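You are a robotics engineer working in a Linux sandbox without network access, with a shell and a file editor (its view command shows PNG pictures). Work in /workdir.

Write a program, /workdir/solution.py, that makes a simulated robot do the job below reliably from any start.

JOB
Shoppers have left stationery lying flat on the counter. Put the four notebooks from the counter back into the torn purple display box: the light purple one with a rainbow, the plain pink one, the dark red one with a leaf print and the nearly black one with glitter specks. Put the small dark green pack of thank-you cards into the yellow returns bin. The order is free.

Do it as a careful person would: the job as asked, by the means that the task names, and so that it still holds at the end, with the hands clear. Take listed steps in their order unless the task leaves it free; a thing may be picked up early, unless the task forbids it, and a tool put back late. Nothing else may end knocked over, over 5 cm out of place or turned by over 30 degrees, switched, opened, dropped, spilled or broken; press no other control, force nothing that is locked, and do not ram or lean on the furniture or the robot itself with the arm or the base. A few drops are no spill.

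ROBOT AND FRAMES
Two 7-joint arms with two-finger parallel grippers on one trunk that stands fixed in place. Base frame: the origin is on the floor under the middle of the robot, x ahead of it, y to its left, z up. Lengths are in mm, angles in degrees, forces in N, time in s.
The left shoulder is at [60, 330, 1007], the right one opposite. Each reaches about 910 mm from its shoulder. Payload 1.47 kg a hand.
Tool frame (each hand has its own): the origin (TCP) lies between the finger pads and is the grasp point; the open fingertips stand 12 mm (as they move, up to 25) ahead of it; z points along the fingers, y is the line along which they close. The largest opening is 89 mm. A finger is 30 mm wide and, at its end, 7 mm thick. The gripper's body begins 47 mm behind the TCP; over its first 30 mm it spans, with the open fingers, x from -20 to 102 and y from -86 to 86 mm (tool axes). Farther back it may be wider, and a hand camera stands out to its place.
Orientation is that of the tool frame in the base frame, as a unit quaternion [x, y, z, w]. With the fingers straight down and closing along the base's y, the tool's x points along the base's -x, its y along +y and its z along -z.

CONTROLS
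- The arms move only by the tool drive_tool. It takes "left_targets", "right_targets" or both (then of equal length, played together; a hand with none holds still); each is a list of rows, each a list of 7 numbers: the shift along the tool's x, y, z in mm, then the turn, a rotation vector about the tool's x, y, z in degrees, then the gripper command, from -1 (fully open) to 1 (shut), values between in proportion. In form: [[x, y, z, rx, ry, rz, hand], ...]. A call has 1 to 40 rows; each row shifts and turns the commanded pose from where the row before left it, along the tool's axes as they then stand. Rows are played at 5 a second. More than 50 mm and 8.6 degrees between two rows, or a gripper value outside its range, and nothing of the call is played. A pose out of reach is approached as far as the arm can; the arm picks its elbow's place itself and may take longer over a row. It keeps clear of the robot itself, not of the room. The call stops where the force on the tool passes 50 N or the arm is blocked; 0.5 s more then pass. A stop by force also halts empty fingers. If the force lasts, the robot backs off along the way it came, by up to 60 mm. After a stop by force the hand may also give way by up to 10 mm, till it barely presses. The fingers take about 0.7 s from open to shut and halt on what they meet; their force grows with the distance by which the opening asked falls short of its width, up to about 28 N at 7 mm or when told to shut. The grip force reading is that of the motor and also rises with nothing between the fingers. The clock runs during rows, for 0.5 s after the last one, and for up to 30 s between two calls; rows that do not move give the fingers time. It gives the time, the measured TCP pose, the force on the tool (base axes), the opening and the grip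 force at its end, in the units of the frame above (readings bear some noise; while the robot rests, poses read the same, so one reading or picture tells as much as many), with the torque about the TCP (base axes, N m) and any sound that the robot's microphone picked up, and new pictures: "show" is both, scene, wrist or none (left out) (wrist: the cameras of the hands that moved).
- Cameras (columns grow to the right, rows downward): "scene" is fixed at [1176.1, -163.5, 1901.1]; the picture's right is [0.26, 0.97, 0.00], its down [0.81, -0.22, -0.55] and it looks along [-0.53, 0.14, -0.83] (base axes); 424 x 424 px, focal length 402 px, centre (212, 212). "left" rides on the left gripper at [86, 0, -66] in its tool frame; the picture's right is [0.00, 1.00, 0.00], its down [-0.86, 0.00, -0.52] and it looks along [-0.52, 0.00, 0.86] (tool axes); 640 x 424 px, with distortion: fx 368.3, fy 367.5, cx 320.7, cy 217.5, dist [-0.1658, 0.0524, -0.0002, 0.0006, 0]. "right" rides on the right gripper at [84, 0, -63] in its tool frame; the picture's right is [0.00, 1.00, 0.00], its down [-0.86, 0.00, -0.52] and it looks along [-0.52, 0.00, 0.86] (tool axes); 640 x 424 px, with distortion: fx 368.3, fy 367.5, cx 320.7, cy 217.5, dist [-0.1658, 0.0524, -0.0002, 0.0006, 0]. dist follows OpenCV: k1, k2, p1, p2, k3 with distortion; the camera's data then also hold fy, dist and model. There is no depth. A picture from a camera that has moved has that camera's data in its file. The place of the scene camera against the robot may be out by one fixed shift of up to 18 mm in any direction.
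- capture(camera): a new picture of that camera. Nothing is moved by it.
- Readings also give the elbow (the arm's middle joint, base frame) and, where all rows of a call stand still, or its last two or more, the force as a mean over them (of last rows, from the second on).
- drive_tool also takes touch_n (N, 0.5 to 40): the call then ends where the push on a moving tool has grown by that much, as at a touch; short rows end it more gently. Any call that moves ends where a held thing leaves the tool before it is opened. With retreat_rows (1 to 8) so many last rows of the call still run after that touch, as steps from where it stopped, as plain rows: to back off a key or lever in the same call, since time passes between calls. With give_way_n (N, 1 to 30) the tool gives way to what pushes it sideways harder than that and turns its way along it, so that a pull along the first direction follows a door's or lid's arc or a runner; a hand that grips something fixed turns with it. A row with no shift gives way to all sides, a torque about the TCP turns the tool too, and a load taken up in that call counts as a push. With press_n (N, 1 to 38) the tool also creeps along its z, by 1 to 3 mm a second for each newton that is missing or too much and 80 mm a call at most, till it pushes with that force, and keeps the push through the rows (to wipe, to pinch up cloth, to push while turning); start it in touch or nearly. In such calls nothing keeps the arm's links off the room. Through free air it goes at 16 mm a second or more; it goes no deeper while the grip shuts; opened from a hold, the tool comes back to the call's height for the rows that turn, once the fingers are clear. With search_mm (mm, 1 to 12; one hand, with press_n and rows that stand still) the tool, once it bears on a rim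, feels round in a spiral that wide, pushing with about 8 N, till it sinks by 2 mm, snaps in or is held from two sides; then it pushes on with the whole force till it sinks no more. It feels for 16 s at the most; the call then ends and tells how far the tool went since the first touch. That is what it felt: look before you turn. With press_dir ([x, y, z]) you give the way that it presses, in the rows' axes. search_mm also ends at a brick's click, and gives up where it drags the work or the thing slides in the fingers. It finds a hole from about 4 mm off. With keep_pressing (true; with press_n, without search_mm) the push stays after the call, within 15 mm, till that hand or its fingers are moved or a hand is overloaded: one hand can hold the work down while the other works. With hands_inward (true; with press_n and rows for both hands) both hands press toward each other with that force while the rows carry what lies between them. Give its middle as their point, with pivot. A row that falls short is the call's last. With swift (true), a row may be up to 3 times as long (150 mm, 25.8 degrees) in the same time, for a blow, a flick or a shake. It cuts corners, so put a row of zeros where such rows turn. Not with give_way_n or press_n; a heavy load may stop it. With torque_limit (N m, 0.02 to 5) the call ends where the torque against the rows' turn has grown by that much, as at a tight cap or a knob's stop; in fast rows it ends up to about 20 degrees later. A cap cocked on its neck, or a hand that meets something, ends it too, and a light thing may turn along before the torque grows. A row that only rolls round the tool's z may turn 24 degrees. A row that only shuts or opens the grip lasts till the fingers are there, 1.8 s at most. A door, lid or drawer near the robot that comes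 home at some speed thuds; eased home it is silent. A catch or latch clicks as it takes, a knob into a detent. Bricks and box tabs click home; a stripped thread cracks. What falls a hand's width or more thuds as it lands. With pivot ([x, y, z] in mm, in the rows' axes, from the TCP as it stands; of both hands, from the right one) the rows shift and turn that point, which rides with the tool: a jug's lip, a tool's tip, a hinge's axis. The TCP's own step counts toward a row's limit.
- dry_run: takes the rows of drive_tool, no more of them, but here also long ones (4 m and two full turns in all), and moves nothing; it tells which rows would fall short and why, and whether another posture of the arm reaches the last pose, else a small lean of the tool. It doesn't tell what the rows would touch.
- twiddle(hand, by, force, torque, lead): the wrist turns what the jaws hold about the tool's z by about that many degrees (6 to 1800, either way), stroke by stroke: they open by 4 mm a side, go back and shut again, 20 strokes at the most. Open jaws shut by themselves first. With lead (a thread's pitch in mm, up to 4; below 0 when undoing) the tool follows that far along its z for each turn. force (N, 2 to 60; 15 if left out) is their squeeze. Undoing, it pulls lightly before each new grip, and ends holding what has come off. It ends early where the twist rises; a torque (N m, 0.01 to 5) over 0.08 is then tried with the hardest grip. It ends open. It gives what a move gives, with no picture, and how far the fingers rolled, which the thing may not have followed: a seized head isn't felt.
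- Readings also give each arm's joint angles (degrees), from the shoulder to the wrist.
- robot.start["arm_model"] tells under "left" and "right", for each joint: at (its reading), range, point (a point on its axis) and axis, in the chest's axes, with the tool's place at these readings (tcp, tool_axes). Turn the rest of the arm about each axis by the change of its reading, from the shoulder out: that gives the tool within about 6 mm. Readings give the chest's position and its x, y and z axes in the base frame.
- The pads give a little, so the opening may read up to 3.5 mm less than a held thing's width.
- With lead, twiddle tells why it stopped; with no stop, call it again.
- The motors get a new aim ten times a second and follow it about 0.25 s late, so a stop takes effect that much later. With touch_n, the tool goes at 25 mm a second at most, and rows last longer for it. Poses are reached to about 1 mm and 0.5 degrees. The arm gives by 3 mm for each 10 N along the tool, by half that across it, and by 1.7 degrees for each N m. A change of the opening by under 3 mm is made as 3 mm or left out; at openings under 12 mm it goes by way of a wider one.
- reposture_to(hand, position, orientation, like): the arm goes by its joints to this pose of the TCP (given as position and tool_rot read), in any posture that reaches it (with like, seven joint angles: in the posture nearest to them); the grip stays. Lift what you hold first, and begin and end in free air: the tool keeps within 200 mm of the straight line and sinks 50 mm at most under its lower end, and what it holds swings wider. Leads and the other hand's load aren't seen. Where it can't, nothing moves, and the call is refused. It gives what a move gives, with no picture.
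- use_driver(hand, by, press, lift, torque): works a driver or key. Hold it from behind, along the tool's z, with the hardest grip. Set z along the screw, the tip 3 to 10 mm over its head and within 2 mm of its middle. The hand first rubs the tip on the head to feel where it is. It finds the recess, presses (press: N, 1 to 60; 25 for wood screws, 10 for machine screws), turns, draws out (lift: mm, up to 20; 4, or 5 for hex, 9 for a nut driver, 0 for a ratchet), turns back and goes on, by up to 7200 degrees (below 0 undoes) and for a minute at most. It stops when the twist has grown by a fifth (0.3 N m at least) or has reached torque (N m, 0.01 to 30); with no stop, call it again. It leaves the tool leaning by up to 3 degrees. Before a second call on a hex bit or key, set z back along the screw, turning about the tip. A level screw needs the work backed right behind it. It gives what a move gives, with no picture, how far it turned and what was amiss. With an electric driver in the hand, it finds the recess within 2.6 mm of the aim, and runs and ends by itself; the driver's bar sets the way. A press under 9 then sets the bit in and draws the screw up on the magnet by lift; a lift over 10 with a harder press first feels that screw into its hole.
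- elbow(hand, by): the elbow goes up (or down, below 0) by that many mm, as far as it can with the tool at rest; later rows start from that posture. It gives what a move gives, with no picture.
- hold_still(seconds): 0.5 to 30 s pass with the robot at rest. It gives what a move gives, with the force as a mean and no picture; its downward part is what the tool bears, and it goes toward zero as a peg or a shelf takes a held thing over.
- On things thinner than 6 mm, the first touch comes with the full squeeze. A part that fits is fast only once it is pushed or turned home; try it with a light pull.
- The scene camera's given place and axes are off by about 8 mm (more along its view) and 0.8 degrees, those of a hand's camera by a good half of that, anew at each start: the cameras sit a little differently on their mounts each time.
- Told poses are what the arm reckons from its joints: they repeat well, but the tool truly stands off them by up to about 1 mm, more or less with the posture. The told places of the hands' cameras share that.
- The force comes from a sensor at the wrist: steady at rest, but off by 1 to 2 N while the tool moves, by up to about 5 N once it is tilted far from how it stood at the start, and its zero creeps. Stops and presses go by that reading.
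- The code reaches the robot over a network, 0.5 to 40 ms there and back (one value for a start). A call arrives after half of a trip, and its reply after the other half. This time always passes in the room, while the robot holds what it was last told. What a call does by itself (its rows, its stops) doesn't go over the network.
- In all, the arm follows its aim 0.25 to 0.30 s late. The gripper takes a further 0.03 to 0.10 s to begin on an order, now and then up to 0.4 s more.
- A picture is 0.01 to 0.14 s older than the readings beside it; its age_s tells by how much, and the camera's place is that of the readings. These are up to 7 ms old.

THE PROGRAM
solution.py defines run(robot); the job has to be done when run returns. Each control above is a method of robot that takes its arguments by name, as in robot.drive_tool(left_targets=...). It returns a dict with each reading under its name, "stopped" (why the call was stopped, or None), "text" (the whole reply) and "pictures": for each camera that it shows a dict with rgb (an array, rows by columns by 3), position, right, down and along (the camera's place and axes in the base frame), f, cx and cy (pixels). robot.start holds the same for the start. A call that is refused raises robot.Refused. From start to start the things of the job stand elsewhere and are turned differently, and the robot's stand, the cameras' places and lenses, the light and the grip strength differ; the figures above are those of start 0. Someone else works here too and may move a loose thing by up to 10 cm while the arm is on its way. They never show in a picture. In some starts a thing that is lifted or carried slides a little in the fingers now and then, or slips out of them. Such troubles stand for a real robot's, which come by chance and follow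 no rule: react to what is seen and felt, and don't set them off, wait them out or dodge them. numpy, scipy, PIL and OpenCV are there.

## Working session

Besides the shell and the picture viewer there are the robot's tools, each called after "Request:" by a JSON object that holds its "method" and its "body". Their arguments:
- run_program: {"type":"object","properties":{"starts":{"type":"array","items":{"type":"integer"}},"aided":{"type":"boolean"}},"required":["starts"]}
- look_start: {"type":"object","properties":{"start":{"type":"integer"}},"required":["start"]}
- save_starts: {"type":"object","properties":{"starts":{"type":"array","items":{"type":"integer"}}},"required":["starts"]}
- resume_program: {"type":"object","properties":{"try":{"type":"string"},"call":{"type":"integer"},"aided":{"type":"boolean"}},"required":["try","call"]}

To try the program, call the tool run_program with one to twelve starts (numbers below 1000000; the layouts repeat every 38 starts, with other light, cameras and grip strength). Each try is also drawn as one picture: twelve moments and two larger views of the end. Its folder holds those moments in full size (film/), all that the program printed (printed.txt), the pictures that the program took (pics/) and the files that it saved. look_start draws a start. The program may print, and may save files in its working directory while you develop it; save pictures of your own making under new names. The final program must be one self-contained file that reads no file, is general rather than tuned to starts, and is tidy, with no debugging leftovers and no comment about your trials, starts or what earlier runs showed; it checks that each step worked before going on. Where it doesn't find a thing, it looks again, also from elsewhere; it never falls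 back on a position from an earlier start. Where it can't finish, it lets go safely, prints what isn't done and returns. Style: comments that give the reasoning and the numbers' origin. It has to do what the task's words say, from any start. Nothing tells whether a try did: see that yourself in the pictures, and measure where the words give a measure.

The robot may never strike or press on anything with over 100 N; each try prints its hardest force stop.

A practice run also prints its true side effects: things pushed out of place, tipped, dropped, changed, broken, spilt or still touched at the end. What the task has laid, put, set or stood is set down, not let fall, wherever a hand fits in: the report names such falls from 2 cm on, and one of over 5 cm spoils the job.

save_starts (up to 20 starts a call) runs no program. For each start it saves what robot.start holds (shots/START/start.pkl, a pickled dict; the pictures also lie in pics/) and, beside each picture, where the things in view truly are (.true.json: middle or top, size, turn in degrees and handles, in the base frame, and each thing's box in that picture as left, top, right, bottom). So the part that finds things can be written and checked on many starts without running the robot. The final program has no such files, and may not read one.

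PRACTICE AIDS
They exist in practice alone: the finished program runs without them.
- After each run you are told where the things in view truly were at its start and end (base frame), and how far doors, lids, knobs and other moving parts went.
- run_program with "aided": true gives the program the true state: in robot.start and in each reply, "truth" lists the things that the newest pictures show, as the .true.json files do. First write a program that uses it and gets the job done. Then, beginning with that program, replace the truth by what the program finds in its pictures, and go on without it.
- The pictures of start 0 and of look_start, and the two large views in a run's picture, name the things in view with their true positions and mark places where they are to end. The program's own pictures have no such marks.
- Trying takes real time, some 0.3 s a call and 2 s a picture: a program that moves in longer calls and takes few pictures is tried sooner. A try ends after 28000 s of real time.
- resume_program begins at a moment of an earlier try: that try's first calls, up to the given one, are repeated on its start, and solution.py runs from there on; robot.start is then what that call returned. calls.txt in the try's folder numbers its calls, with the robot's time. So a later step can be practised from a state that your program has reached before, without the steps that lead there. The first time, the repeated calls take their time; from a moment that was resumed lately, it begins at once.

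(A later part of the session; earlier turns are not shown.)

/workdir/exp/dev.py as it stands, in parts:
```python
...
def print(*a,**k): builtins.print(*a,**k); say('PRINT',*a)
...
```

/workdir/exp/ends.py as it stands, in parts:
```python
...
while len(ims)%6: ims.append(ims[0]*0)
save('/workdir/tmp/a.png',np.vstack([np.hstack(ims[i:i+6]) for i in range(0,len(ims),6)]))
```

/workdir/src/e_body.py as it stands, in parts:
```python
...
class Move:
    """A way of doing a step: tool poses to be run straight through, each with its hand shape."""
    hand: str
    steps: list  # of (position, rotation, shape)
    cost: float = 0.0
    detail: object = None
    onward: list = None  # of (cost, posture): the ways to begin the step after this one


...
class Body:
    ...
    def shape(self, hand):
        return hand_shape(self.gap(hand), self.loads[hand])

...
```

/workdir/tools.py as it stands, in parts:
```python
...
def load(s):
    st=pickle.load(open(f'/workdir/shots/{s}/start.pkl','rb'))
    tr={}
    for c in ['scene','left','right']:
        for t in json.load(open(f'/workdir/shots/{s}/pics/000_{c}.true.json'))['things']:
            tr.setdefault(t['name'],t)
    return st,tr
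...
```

Request:
{"method": "run_program", "body": {"starts": [182,188,189,208,218,223], "aided": false}}

```text
start 182: the program ran to its end; ended at 414 s after 253 calls; force stops 0; side effects: none; picture: runs/041_start182/film.png
truly, at the start (base frame, mm): rainbow notebook middle [285.0, -227.0, 863.0], turned -77.0 degrees; torn display box top [511.0, -190.0, 863.0], turned -90.0 degrees; plain notebook middle [253.0, -40.0, 863.0], turned -41.0 degrees; leaf notebook middle [250.0, -417.0, 863.0], turned 81.0 degrees; glitter notebook middle [228.0, -554.0, 863.0], turned -88.0 degrees; small thank-you card pack middle [271.0, -731.0, 865.0], turned -179.0 degrees; returns bin middle [644.0, -454.0, 902.0], turned 88.0 degrees; sealed pencil tin middle [627.0, 121.0, 1185.0], turned -96.0 degrees; torn box flap middle [405.0, -198.0, 870.0], turned to -0.0 degrees (shut 88.0, open 0.0); torn display box middle [510.0, -190.0, 944.0], turned -90.0 degrees; pencil tin tray middle [637.0, 208.0, 1225.0], turned -90.0 degrees; memo pad middle [610.0, 125.0, 926.0], turned -90.0 degrees; memo pad middle [623.0, 121.0, 926.0], turned -90.0 degrees
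truly, at the end (base frame, mm): rainbow notebook middle [498.0, -108.0, 936.0], turned 3.0 degrees; torn display box top [511.0, -190.0, 863.0], turned -90.0 degrees; plain notebook middle [516.0, -277.0, 936.0], turned 2.0 degrees; leaf notebook middle [504.0, -96.0, 937.0], turned -177.0 degrees; glitter notebook middle [528.0, -288.0, 937.0], turned 2.0 degrees; small thank-you card pack middle [687.0, -455.0, 868.0], turned 88.0 degrees; returns bin middle [644.0, -454.0, 902.0], turned 89.0 degrees
truly, parts that move: torn box flap turns from 88 (shut) to 0 (open) degrees: -0 at the start, -0 to -0 on the way, -0 at the end; price checker switch turns from -12 (shut) to 12 (open) degrees: 12 at the start, 12 to 12 on the way, 12 at the end; void key slides from 0 (shut) to 3 (open) mm: -0 at the start, -0 to -0 on the way, -0 at the end; clear key slides from 0 (shut) to 3 (open) mm: -0 at the start, -0 to -0 on the way, -0 at the end; left counter cupboard door turns from 0 (shut) to 108 (open) degrees: 0 at the start, 0 to 0 on the way, 0 at the end; top stock chest drawer slides from 0 (shut) to 615 (open) mm: 0 at the start, 0 to 0 on the way, 0 at the end; second stock chest drawer slides from 0 (shut) to 615 (open) mm: 0 at the start, 0 to 0 on the way, 0 at the end; right counter cupboard door turns from 0 (shut) to 108 (open) degrees: 0 at the start, 0 to 0 on the way, 0 at the end

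start 188: the program ran to its end; ended at 506 s after 307 calls; force stops 0; side effects: none; picture: runs/041_start188/film.png
truly, at the start (base frame, mm): rainbow notebook middle [436.0, -30.0, 863.0], turned -108.0 degrees; torn display box top [566.0, 227.0, 863.0], turned -45.0 degrees; plain notebook middle [323.0, 145.0, 863.0], turned 10.0 degrees; leaf notebook middle [573.0, -120.0, 863.0], turned -45.0 degrees; glitter notebook middle [661.0, -246.0, 863.0], turned 158.0 degrees; small thank-you card pack middle [806.0, -302.0, 865.0], turned -131.0 degrees; returns bin middle [815.0, 92.0, 902.0], turned -131.0 degrees; torn box flap middle [497.0, 146.0, 870.0], turned to -0.0 degrees (shut 88.0, open 0.0); torn display box middle [566.0, 227.0, 944.0], turned -45.0 degrees
truly, at the end (base frame, mm): rainbow notebook middle [636.0, 157.0, 937.0], turned -133.0 degrees; torn display box top [567.0, 227.0, 863.0], turned -45.0 degrees; plain notebook middle [499.0, 289.0, 936.0], turned 50.0 degrees; leaf notebook middle [627.0, 163.0, 936.0], turned -133.0 degrees; glitter notebook middle [619.0, 172.0, 935.0], turned 47.0 degrees; small thank-you card pack middle [847.0, 63.0, 868.0], turned -131.0 degrees; returns bin middle [815.0, 92.0, 902.0], turned -131.0 degrees
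truly, parts that move: torn box flap turns from 88 (shut) to 0 (open) degrees: -0 at the start, -0 to -0 on the way, -0 at the end; price checker switch turns from -12 (shut) to 12 (open) degrees: 12 at the start, 12 to 12 on the way, 12 at the end; void key slides from 0 (shut) to 3 (open) mm: -0 at the start, -0 to -0 on the way, -0 at the end; clear key slides from 0 (shut) to 3 (open) mm: -0 at the start, -0 to -0 on the way, -0 at the end; top stock chest drawer slides from 0 (shut) to 615 (open) mm: 0 at the start, 0 to 0 on the way, 0 at the end; second stock chest drawer slides from 0 (shut) to 615 (open) mm: 0 at the start, 0 to 0 on the way, 0 at the end; left counter cupboard door turns from 0 (shut) to 108 (open) degrees: 0 at the start, 0 to 0 on the way, 0 at the end
card pack: the card pack is not in the left hand

start 189: the program ran to its end; ended at 454 s after 266 calls; force stops 0; side effects: none; picture: runs/041_start189/film.png
truly, at the start (base frame, mm): rainbow notebook middle [370.0, 204.0, 863.0], turned -175.0 degrees; torn display box top [561.0, 260.0, 863.0], turned -90.0 degrees; plain notebook middle [341.0, 372.0, 863.0], turned 80.0 degrees; leaf notebook middle [320.0, 10.0, 863.0], turned -90.0 degrees; glitter notebook middle [373.0, -141.0, 863.0], turned -172.0 degrees; small thank-you card pack middle [415.0, -433.0, 865.0], turned -161.0 degrees; returns bin middle [659.0, 15.0, 902.0], turned -88.0 degrees; torn box flap middle [455.0, 252.0, 870.0], turned to -0.0 degrees (shut 88.0, open 0.0); torn display box middle [560.0, 260.0, 944.0], turned -90.0 degrees; price checker switch middle [506.0, -162.0, 899.0], turned to 12.0 degrees (shut -12.0, open 12.0); void key middle [506.0, -240.0, 898.0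], slid to -0.0 (shut 0.0, open 3.0)
truly, at the end (base frame, mm): rainbow notebook middle [571.0, 162.0, 937.0], turned -178.0 degrees; torn display box top [561.0, 261.0, 863.0], turned -90.0 degrees; plain notebook middle [554.0, 353.0, 937.0], turned 3.0 degrees; leaf notebook middle [563.0, 173.0, 936.0], turned 2.0 degrees; glitter notebook middle [554.0, 341.0, 936.0], turned -177.0 degrees; small thank-you card pack middle [705.0, 12.0, 868.0], turned -88.0 degrees; returns bin middle [662.0, 15.0, 902.0], turned -88.0 degrees
truly, parts that move: torn box flap turns from 88 (shut) to 0 (open) degrees: -0 at the start, -0 to -0 on the way, -0 at the end; price checker switch turns from -12 (shut) to 12 (open) degrees: 12 at the start, 12 to 12 on the way, 12 at the end; void key slides from 0 (shut) to 3 (open) mm: -0 at the start, -0 to -0 on the way, -0 at the end; top stock chest drawer slides from 0 (shut) to 615 (open) mm: 0 at the start, 0 to 0 on the way, 0 at the end; second stock chest drawer slides from 0 (shut) to 615 (open) mm: 0 at the start, 0 to 0 on the way, 0 at the end; print key slides from 0 (shut) to 3 (open) mm: -0 at the start, -0 to -0 on the way, -0 at the end; label printer lid turns from 0 (shut) to 110 (open) degrees: -0 at the start, -0 to -0 on the way, -0 at the end; clear key slides from 0 (shut) to 3 (open) mm: -0 at the start, -0 to -0 on the way, -0 at the end

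start 208: the program ran to its end; ended at 502 s after 286 calls; force stops 0; side effects: none; picture: runs/041_start208/film.png
truly, at the start (base frame, mm): rainbow notebook middle [446.0, 32.0, 863.0], turned 33.0 degrees; torn display box top [566.0, 227.0, 863.0], turned -45.0 degrees; plain notebook middle [292.0, 124.0, 863.0], turned 133.0 degrees; leaf notebook middle [674.0, -15.0, 863.0], turned -161.0 degrees; glitter notebook middle [672.0, -284.0, 863.0], turned 32.0 degrees; small thank-you card pack middle [878.0, -282.0, 865.0], turned -43.0 degrees; returns bin middle [817.0, 132.0, 902.0], turned -136.0 degrees
truly, at the end (base frame, mm): rainbow notebook middle [631.0, 169.0, 936.0], turned 47.0 degrees; torn display box top [566.0, 227.0, 863.0], turned -45.0 degrees; plain notebook middle [619.0, 174.0, 935.0], turned 47.0 degrees; leaf notebook middle [494.0, 290.0, 937.0], turned -132.0 degrees; glitter notebook middle [638.0, 161.0, 937.0], turned 47.0 degrees; small thank-you card pack middle [848.0, 105.0, 868.0], turned -136.0 degrees; returns bin middle [816.0, 133.0, 902.0], turned -136.0 degrees; sealed note card case middle [459.0, 686.0, 1600.0], turned -44.0 degrees
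truly, parts that move: torn box flap turns from 88 (shut) to 0 (open) degrees: -0 at the start, -0 to -0 on the way, -0 at the end; price checker switch turns from -12 (shut) to 12 (open) degrees: 12 at the start, 12 to 12 on the way, 12 at the end; void key slides from 0 (shut) to 3 (open) mm: -0 at the start, -0 to -0 on the way, -0 at the end; clear key slides from 0 (shut) to 3 (open) mm: -0 at the start, -0 to -0 on the way, -0 at the end; left counter cupboard door turns from 0 (shut) to 108 (open) degrees: 0 at the start, 0 to 0 on the way, 0 at the end; top stock chest drawer slides from 0 (shut) to 615 (open) mm: 0 at the start, 0 to 0 on the way, 0 at the end; second stock chest drawer slides from 0 (shut) to 615 (open) mm: 0 at the start, 0 to 0 on the way, 0 at the end; label printer lid turns from 0 (shut) to 110 (open) degrees: -0 at the start, -0 to -0 on the way, -0 at the end

start 218: the program ran to its end; ended at 455 s after 278 calls; force stops 0; side effects: none; picture: runs/041_start218/film.png
truly, at the start (base frame, mm): rainbow notebook middle [417.0, 21.0, 863.0], turned -45.0 degrees; plain notebook middle [319.0, 156.0, 863.0], turned 12.0 degrees; leaf notebook middle [533.0, -130.0, 863.0], turned 132.0 degrees; glitter notebook middle [664.0, -210.0, 863.0], turned 44.0 degrees; small thank-you card pack middle [873.0, -353.0, 865.0], turned -67.0 degrees; returns bin middle [703.0, 51.0, 902.0], turned 134.0 degrees; torn display box middle [499.0, 235.0, 944.0], turned 136.0 degrees
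truly, at the end (base frame, mm): rainbow notebook middle [568.0, 170.0, 937.0], turned 50.0 degrees; torn display box top [499.0, 234.0, 863.0], turned 136.0 degrees; plain notebook middle [432.0, 288.0, 936.0], turned 47.0 degrees; leaf notebook middle [558.0, 175.0, 936.0], turned 50.0 degrees; glitter notebook middle [424.0, 299.0, 937.0], turned -132.0 degrees; small thank-you card pack middle [732.0, 83.0, 868.0], turned -46.0 degrees; returns bin middle [703.0, 51.0, 902.0], turned 134.0 degrees; sealed note card case middle [424.0, 721.0, 1600.0], turned -44.0 degrees
truly, parts that move: torn box flap turns from 88 (shut) to 0 (open) degrees: 0.2 at the start, 0.1 to 0.2 on the way, 0.1 at the end; top stock chest drawer slides from 0 (shut) to 615 (open) mm: 0 at the start, 0 to 0 on the way, 0 at the end; price checker switch turns from -12 (shut) to 12 (open) degrees: 12 at the start, 12 to 12 on the way, 12 at the end; void key slides from 0 (shut) to 3 (open) mm: -0 at the start, -0 to -0 on the way, -0 at the end; clear key slides from 0 (shut) to 3 (open) mm: -0 at the start, -0 to -0 on the way, -0 at the end; second stock chest drawer slides from 0 (shut) to 615 (open) mm: 0 at the start, 0 to 0 on the way, 0 at the end; print key slides from 0 (shut) to 3 (open) mm: -0 at the start, -0 to -0 on the way, -0 at the end; left counter cupboard door turns from 0 (shut) to 108 (open) degrees: 0 at the start, 0 to 0 on the way, 0 at the end

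start 223: the program ran to its end; ended at 590 s after 409 calls; force stops 0; side effects: none; picture: runs/041_start223/film.png
truly, at the start (base frame, mm): rainbow notebook middle [410.0, 186.0, 863.0], turned 108.0 degrees; torn display box top [617.0, 342.0, 863.0], turned 91.0 degrees; plain notebook middle [408.0, 396.0, 863.0], turned -78.0 degrees; leaf notebook middle [420.0, 10.0, 863.0], turned -90.0 degrees; glitter notebook middle [483.0, -151.0, 863.0], turned 41.0 degrees; small thank-you card pack middle [483.0, -420.0, 865.0], turned -179.0 degrees; returns bin middle [781.0, -9.0, 902.0], turned 95.0 degrees; price checker switch middle [606.0, -163.0, 899.0], turned to 12.0 degrees (shut -12.0, open 12.0); void key middle [606.0, -240.0, 898.0], slid to -0.0 (shut 0.0, open 3.0); clear key middle [606.0, -300.0, 898.0], slid to -0.0 (shut 0.0, open 3.0)
truly, at the end (base frame, mm): rainbow notebook middle [599.0, 428.0, 939.0], turned -175.0 degrees; torn display box top [619.0, 344.0, 863.0], turned 90.0 degrees; plain notebook middle [625.0, 252.0, 936.0], turned 5.0 degrees; leaf notebook middle [626.0, 263.0, 935.0], turned 5.0 degrees; glitter notebook middle [623.0, 275.0, 934.0], turned 5.0 degrees; small thank-you card pack middle [827.0, -1.0, 868.0], turned 96.0 degrees; returns bin middle [785.0, -9.0, 902.0], turned 96.0 degrees
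truly, parts that move: price checker switch turns from -12 (shut) to 12 (open) degrees: 12 at the start, 12 to 12 on the way, 12 at the end; void key slides from 0 (shut) to 3 (open) mm: -0 at the start, -0 to -0 on the way, -0 at the end; clear key slides from 0 (shut) to 3 (open) mm: -0 at the start, -0 to -0 on the way, -0 at the end; torn box flap turns from 88 (shut) to 0 (open) degrees: -0 at the start, -0 to 0.1 on the way, 0.1 at the end; top stock chest drawer slides from 0 (shut) to 615 (open) mm: 0 at the start, 0 to 0 on the way, 0 at the end; second stock chest drawer slides from 0 (shut) to 615 (open) mm: 0 at the start, 0 to 0 on the way, 0 at the end; print key slides from 0 (shut) to 3 (open) mm: -0 at the start, -0 to -0 on the way, -0 at the end; label printer lid turns from 0 (shut) to 110 (open) degrees: -0 at the start, -0 to -0 on the way, -0 at the end
rainbow notebook: the rainbow notebook is not in the left hand
rainbow notebook: the rainbow notebook is not to be seen on the counter
glitter notebook: the glitter notebook is not in the left hand
rainbow notebook: the rainbow notebook is not in the left hand
```

```bash
cd /workdir && python3 - <<'E'
import cv2,numpy as np,glob,json
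run='041_start223'; box=(619,344)
fs=sorted(glob.glob(f'runs/{run}/pics/*_left.png')+glob.glob(f'runs/{run}/pics/*_right.png'))
def at(f):
    c=json.load(open(f[:-4]+'.json')); p,a=np.array(c['position']),np.array(c['along'])
    return a[2]<-0.4 and np.hypot(*((p+a*(860-p[2])/a[2])[:2]-box))<120
sel=[f for f in fs if at(f)]
print([f.split('/')[-1][:-4] for f in sel])
pick=[sel[int(i)] for i in np.linspace(1,len(sel)-1,8)]+[sorted(glob.glob(f'runs/{run}/pics/*_scene.png'))[-1]]
ims=[]
for f in pick:
    im=cv2.imread(f); c=np.zeros((424,640,3),np.uint8); c[:,:im.shape[1]]=im
    cv2.putText(c,f.split('/')[-1][:-4],(5,22),0,0.8,(0,255,255),2); ims.append(cv2.resize(c,(480,318)))
cv2.imwrite('tmp/a.png',np.vstack([np.hstack(ims[i:i+3]) for i in range(0,9,3)]))
E
```

```text
['014_left', '077_left', '081_left', '164_left', '205_left', '285_left', '397_left', '443_left']
```

View /workdir/tmp/a.png

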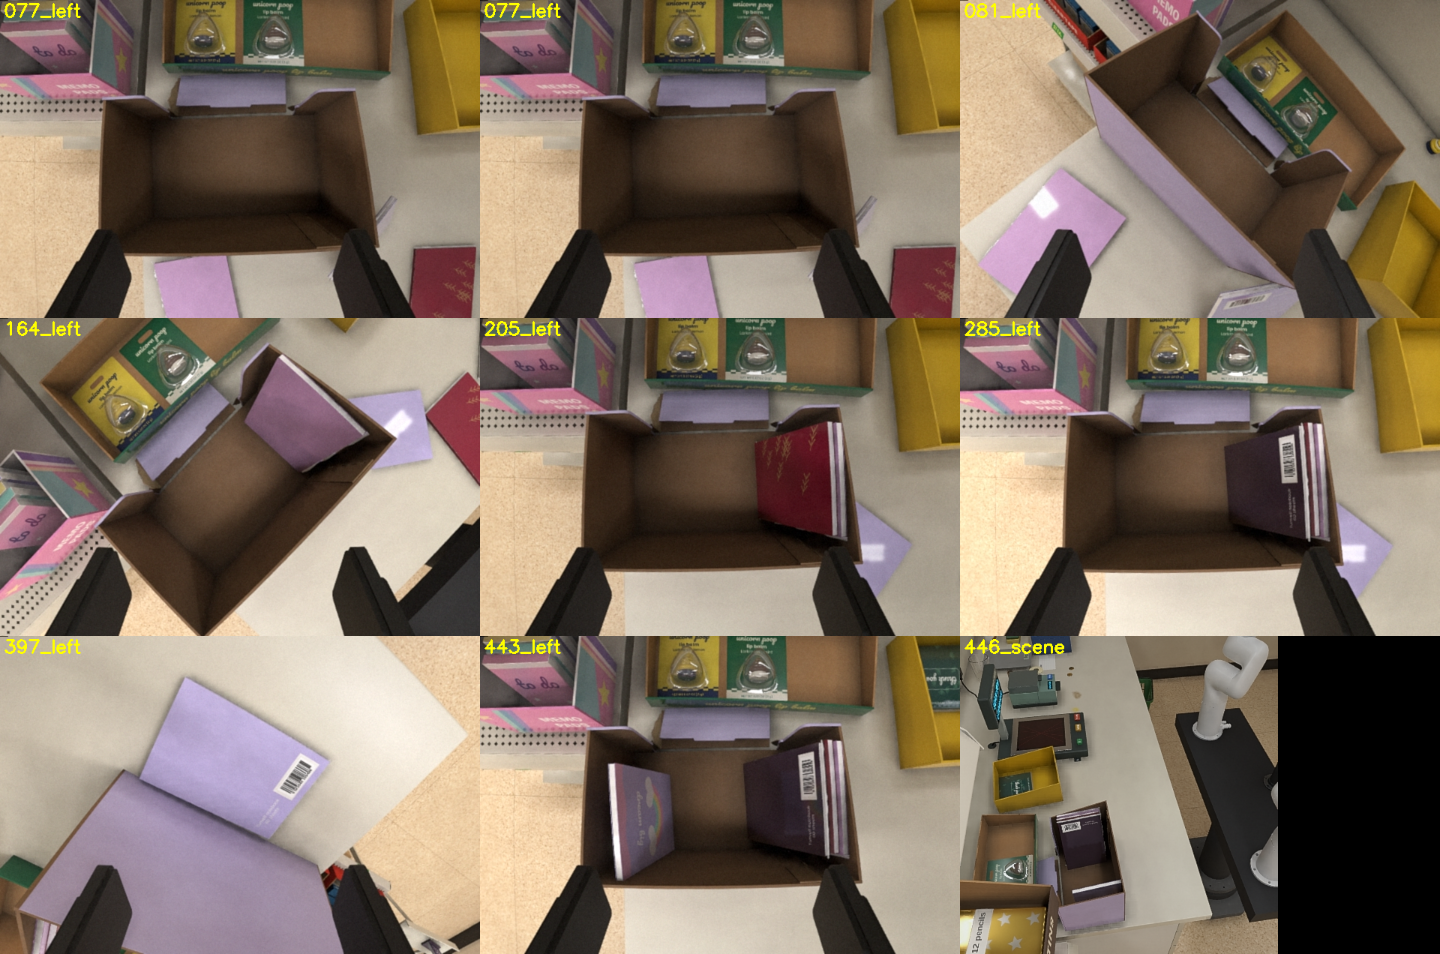

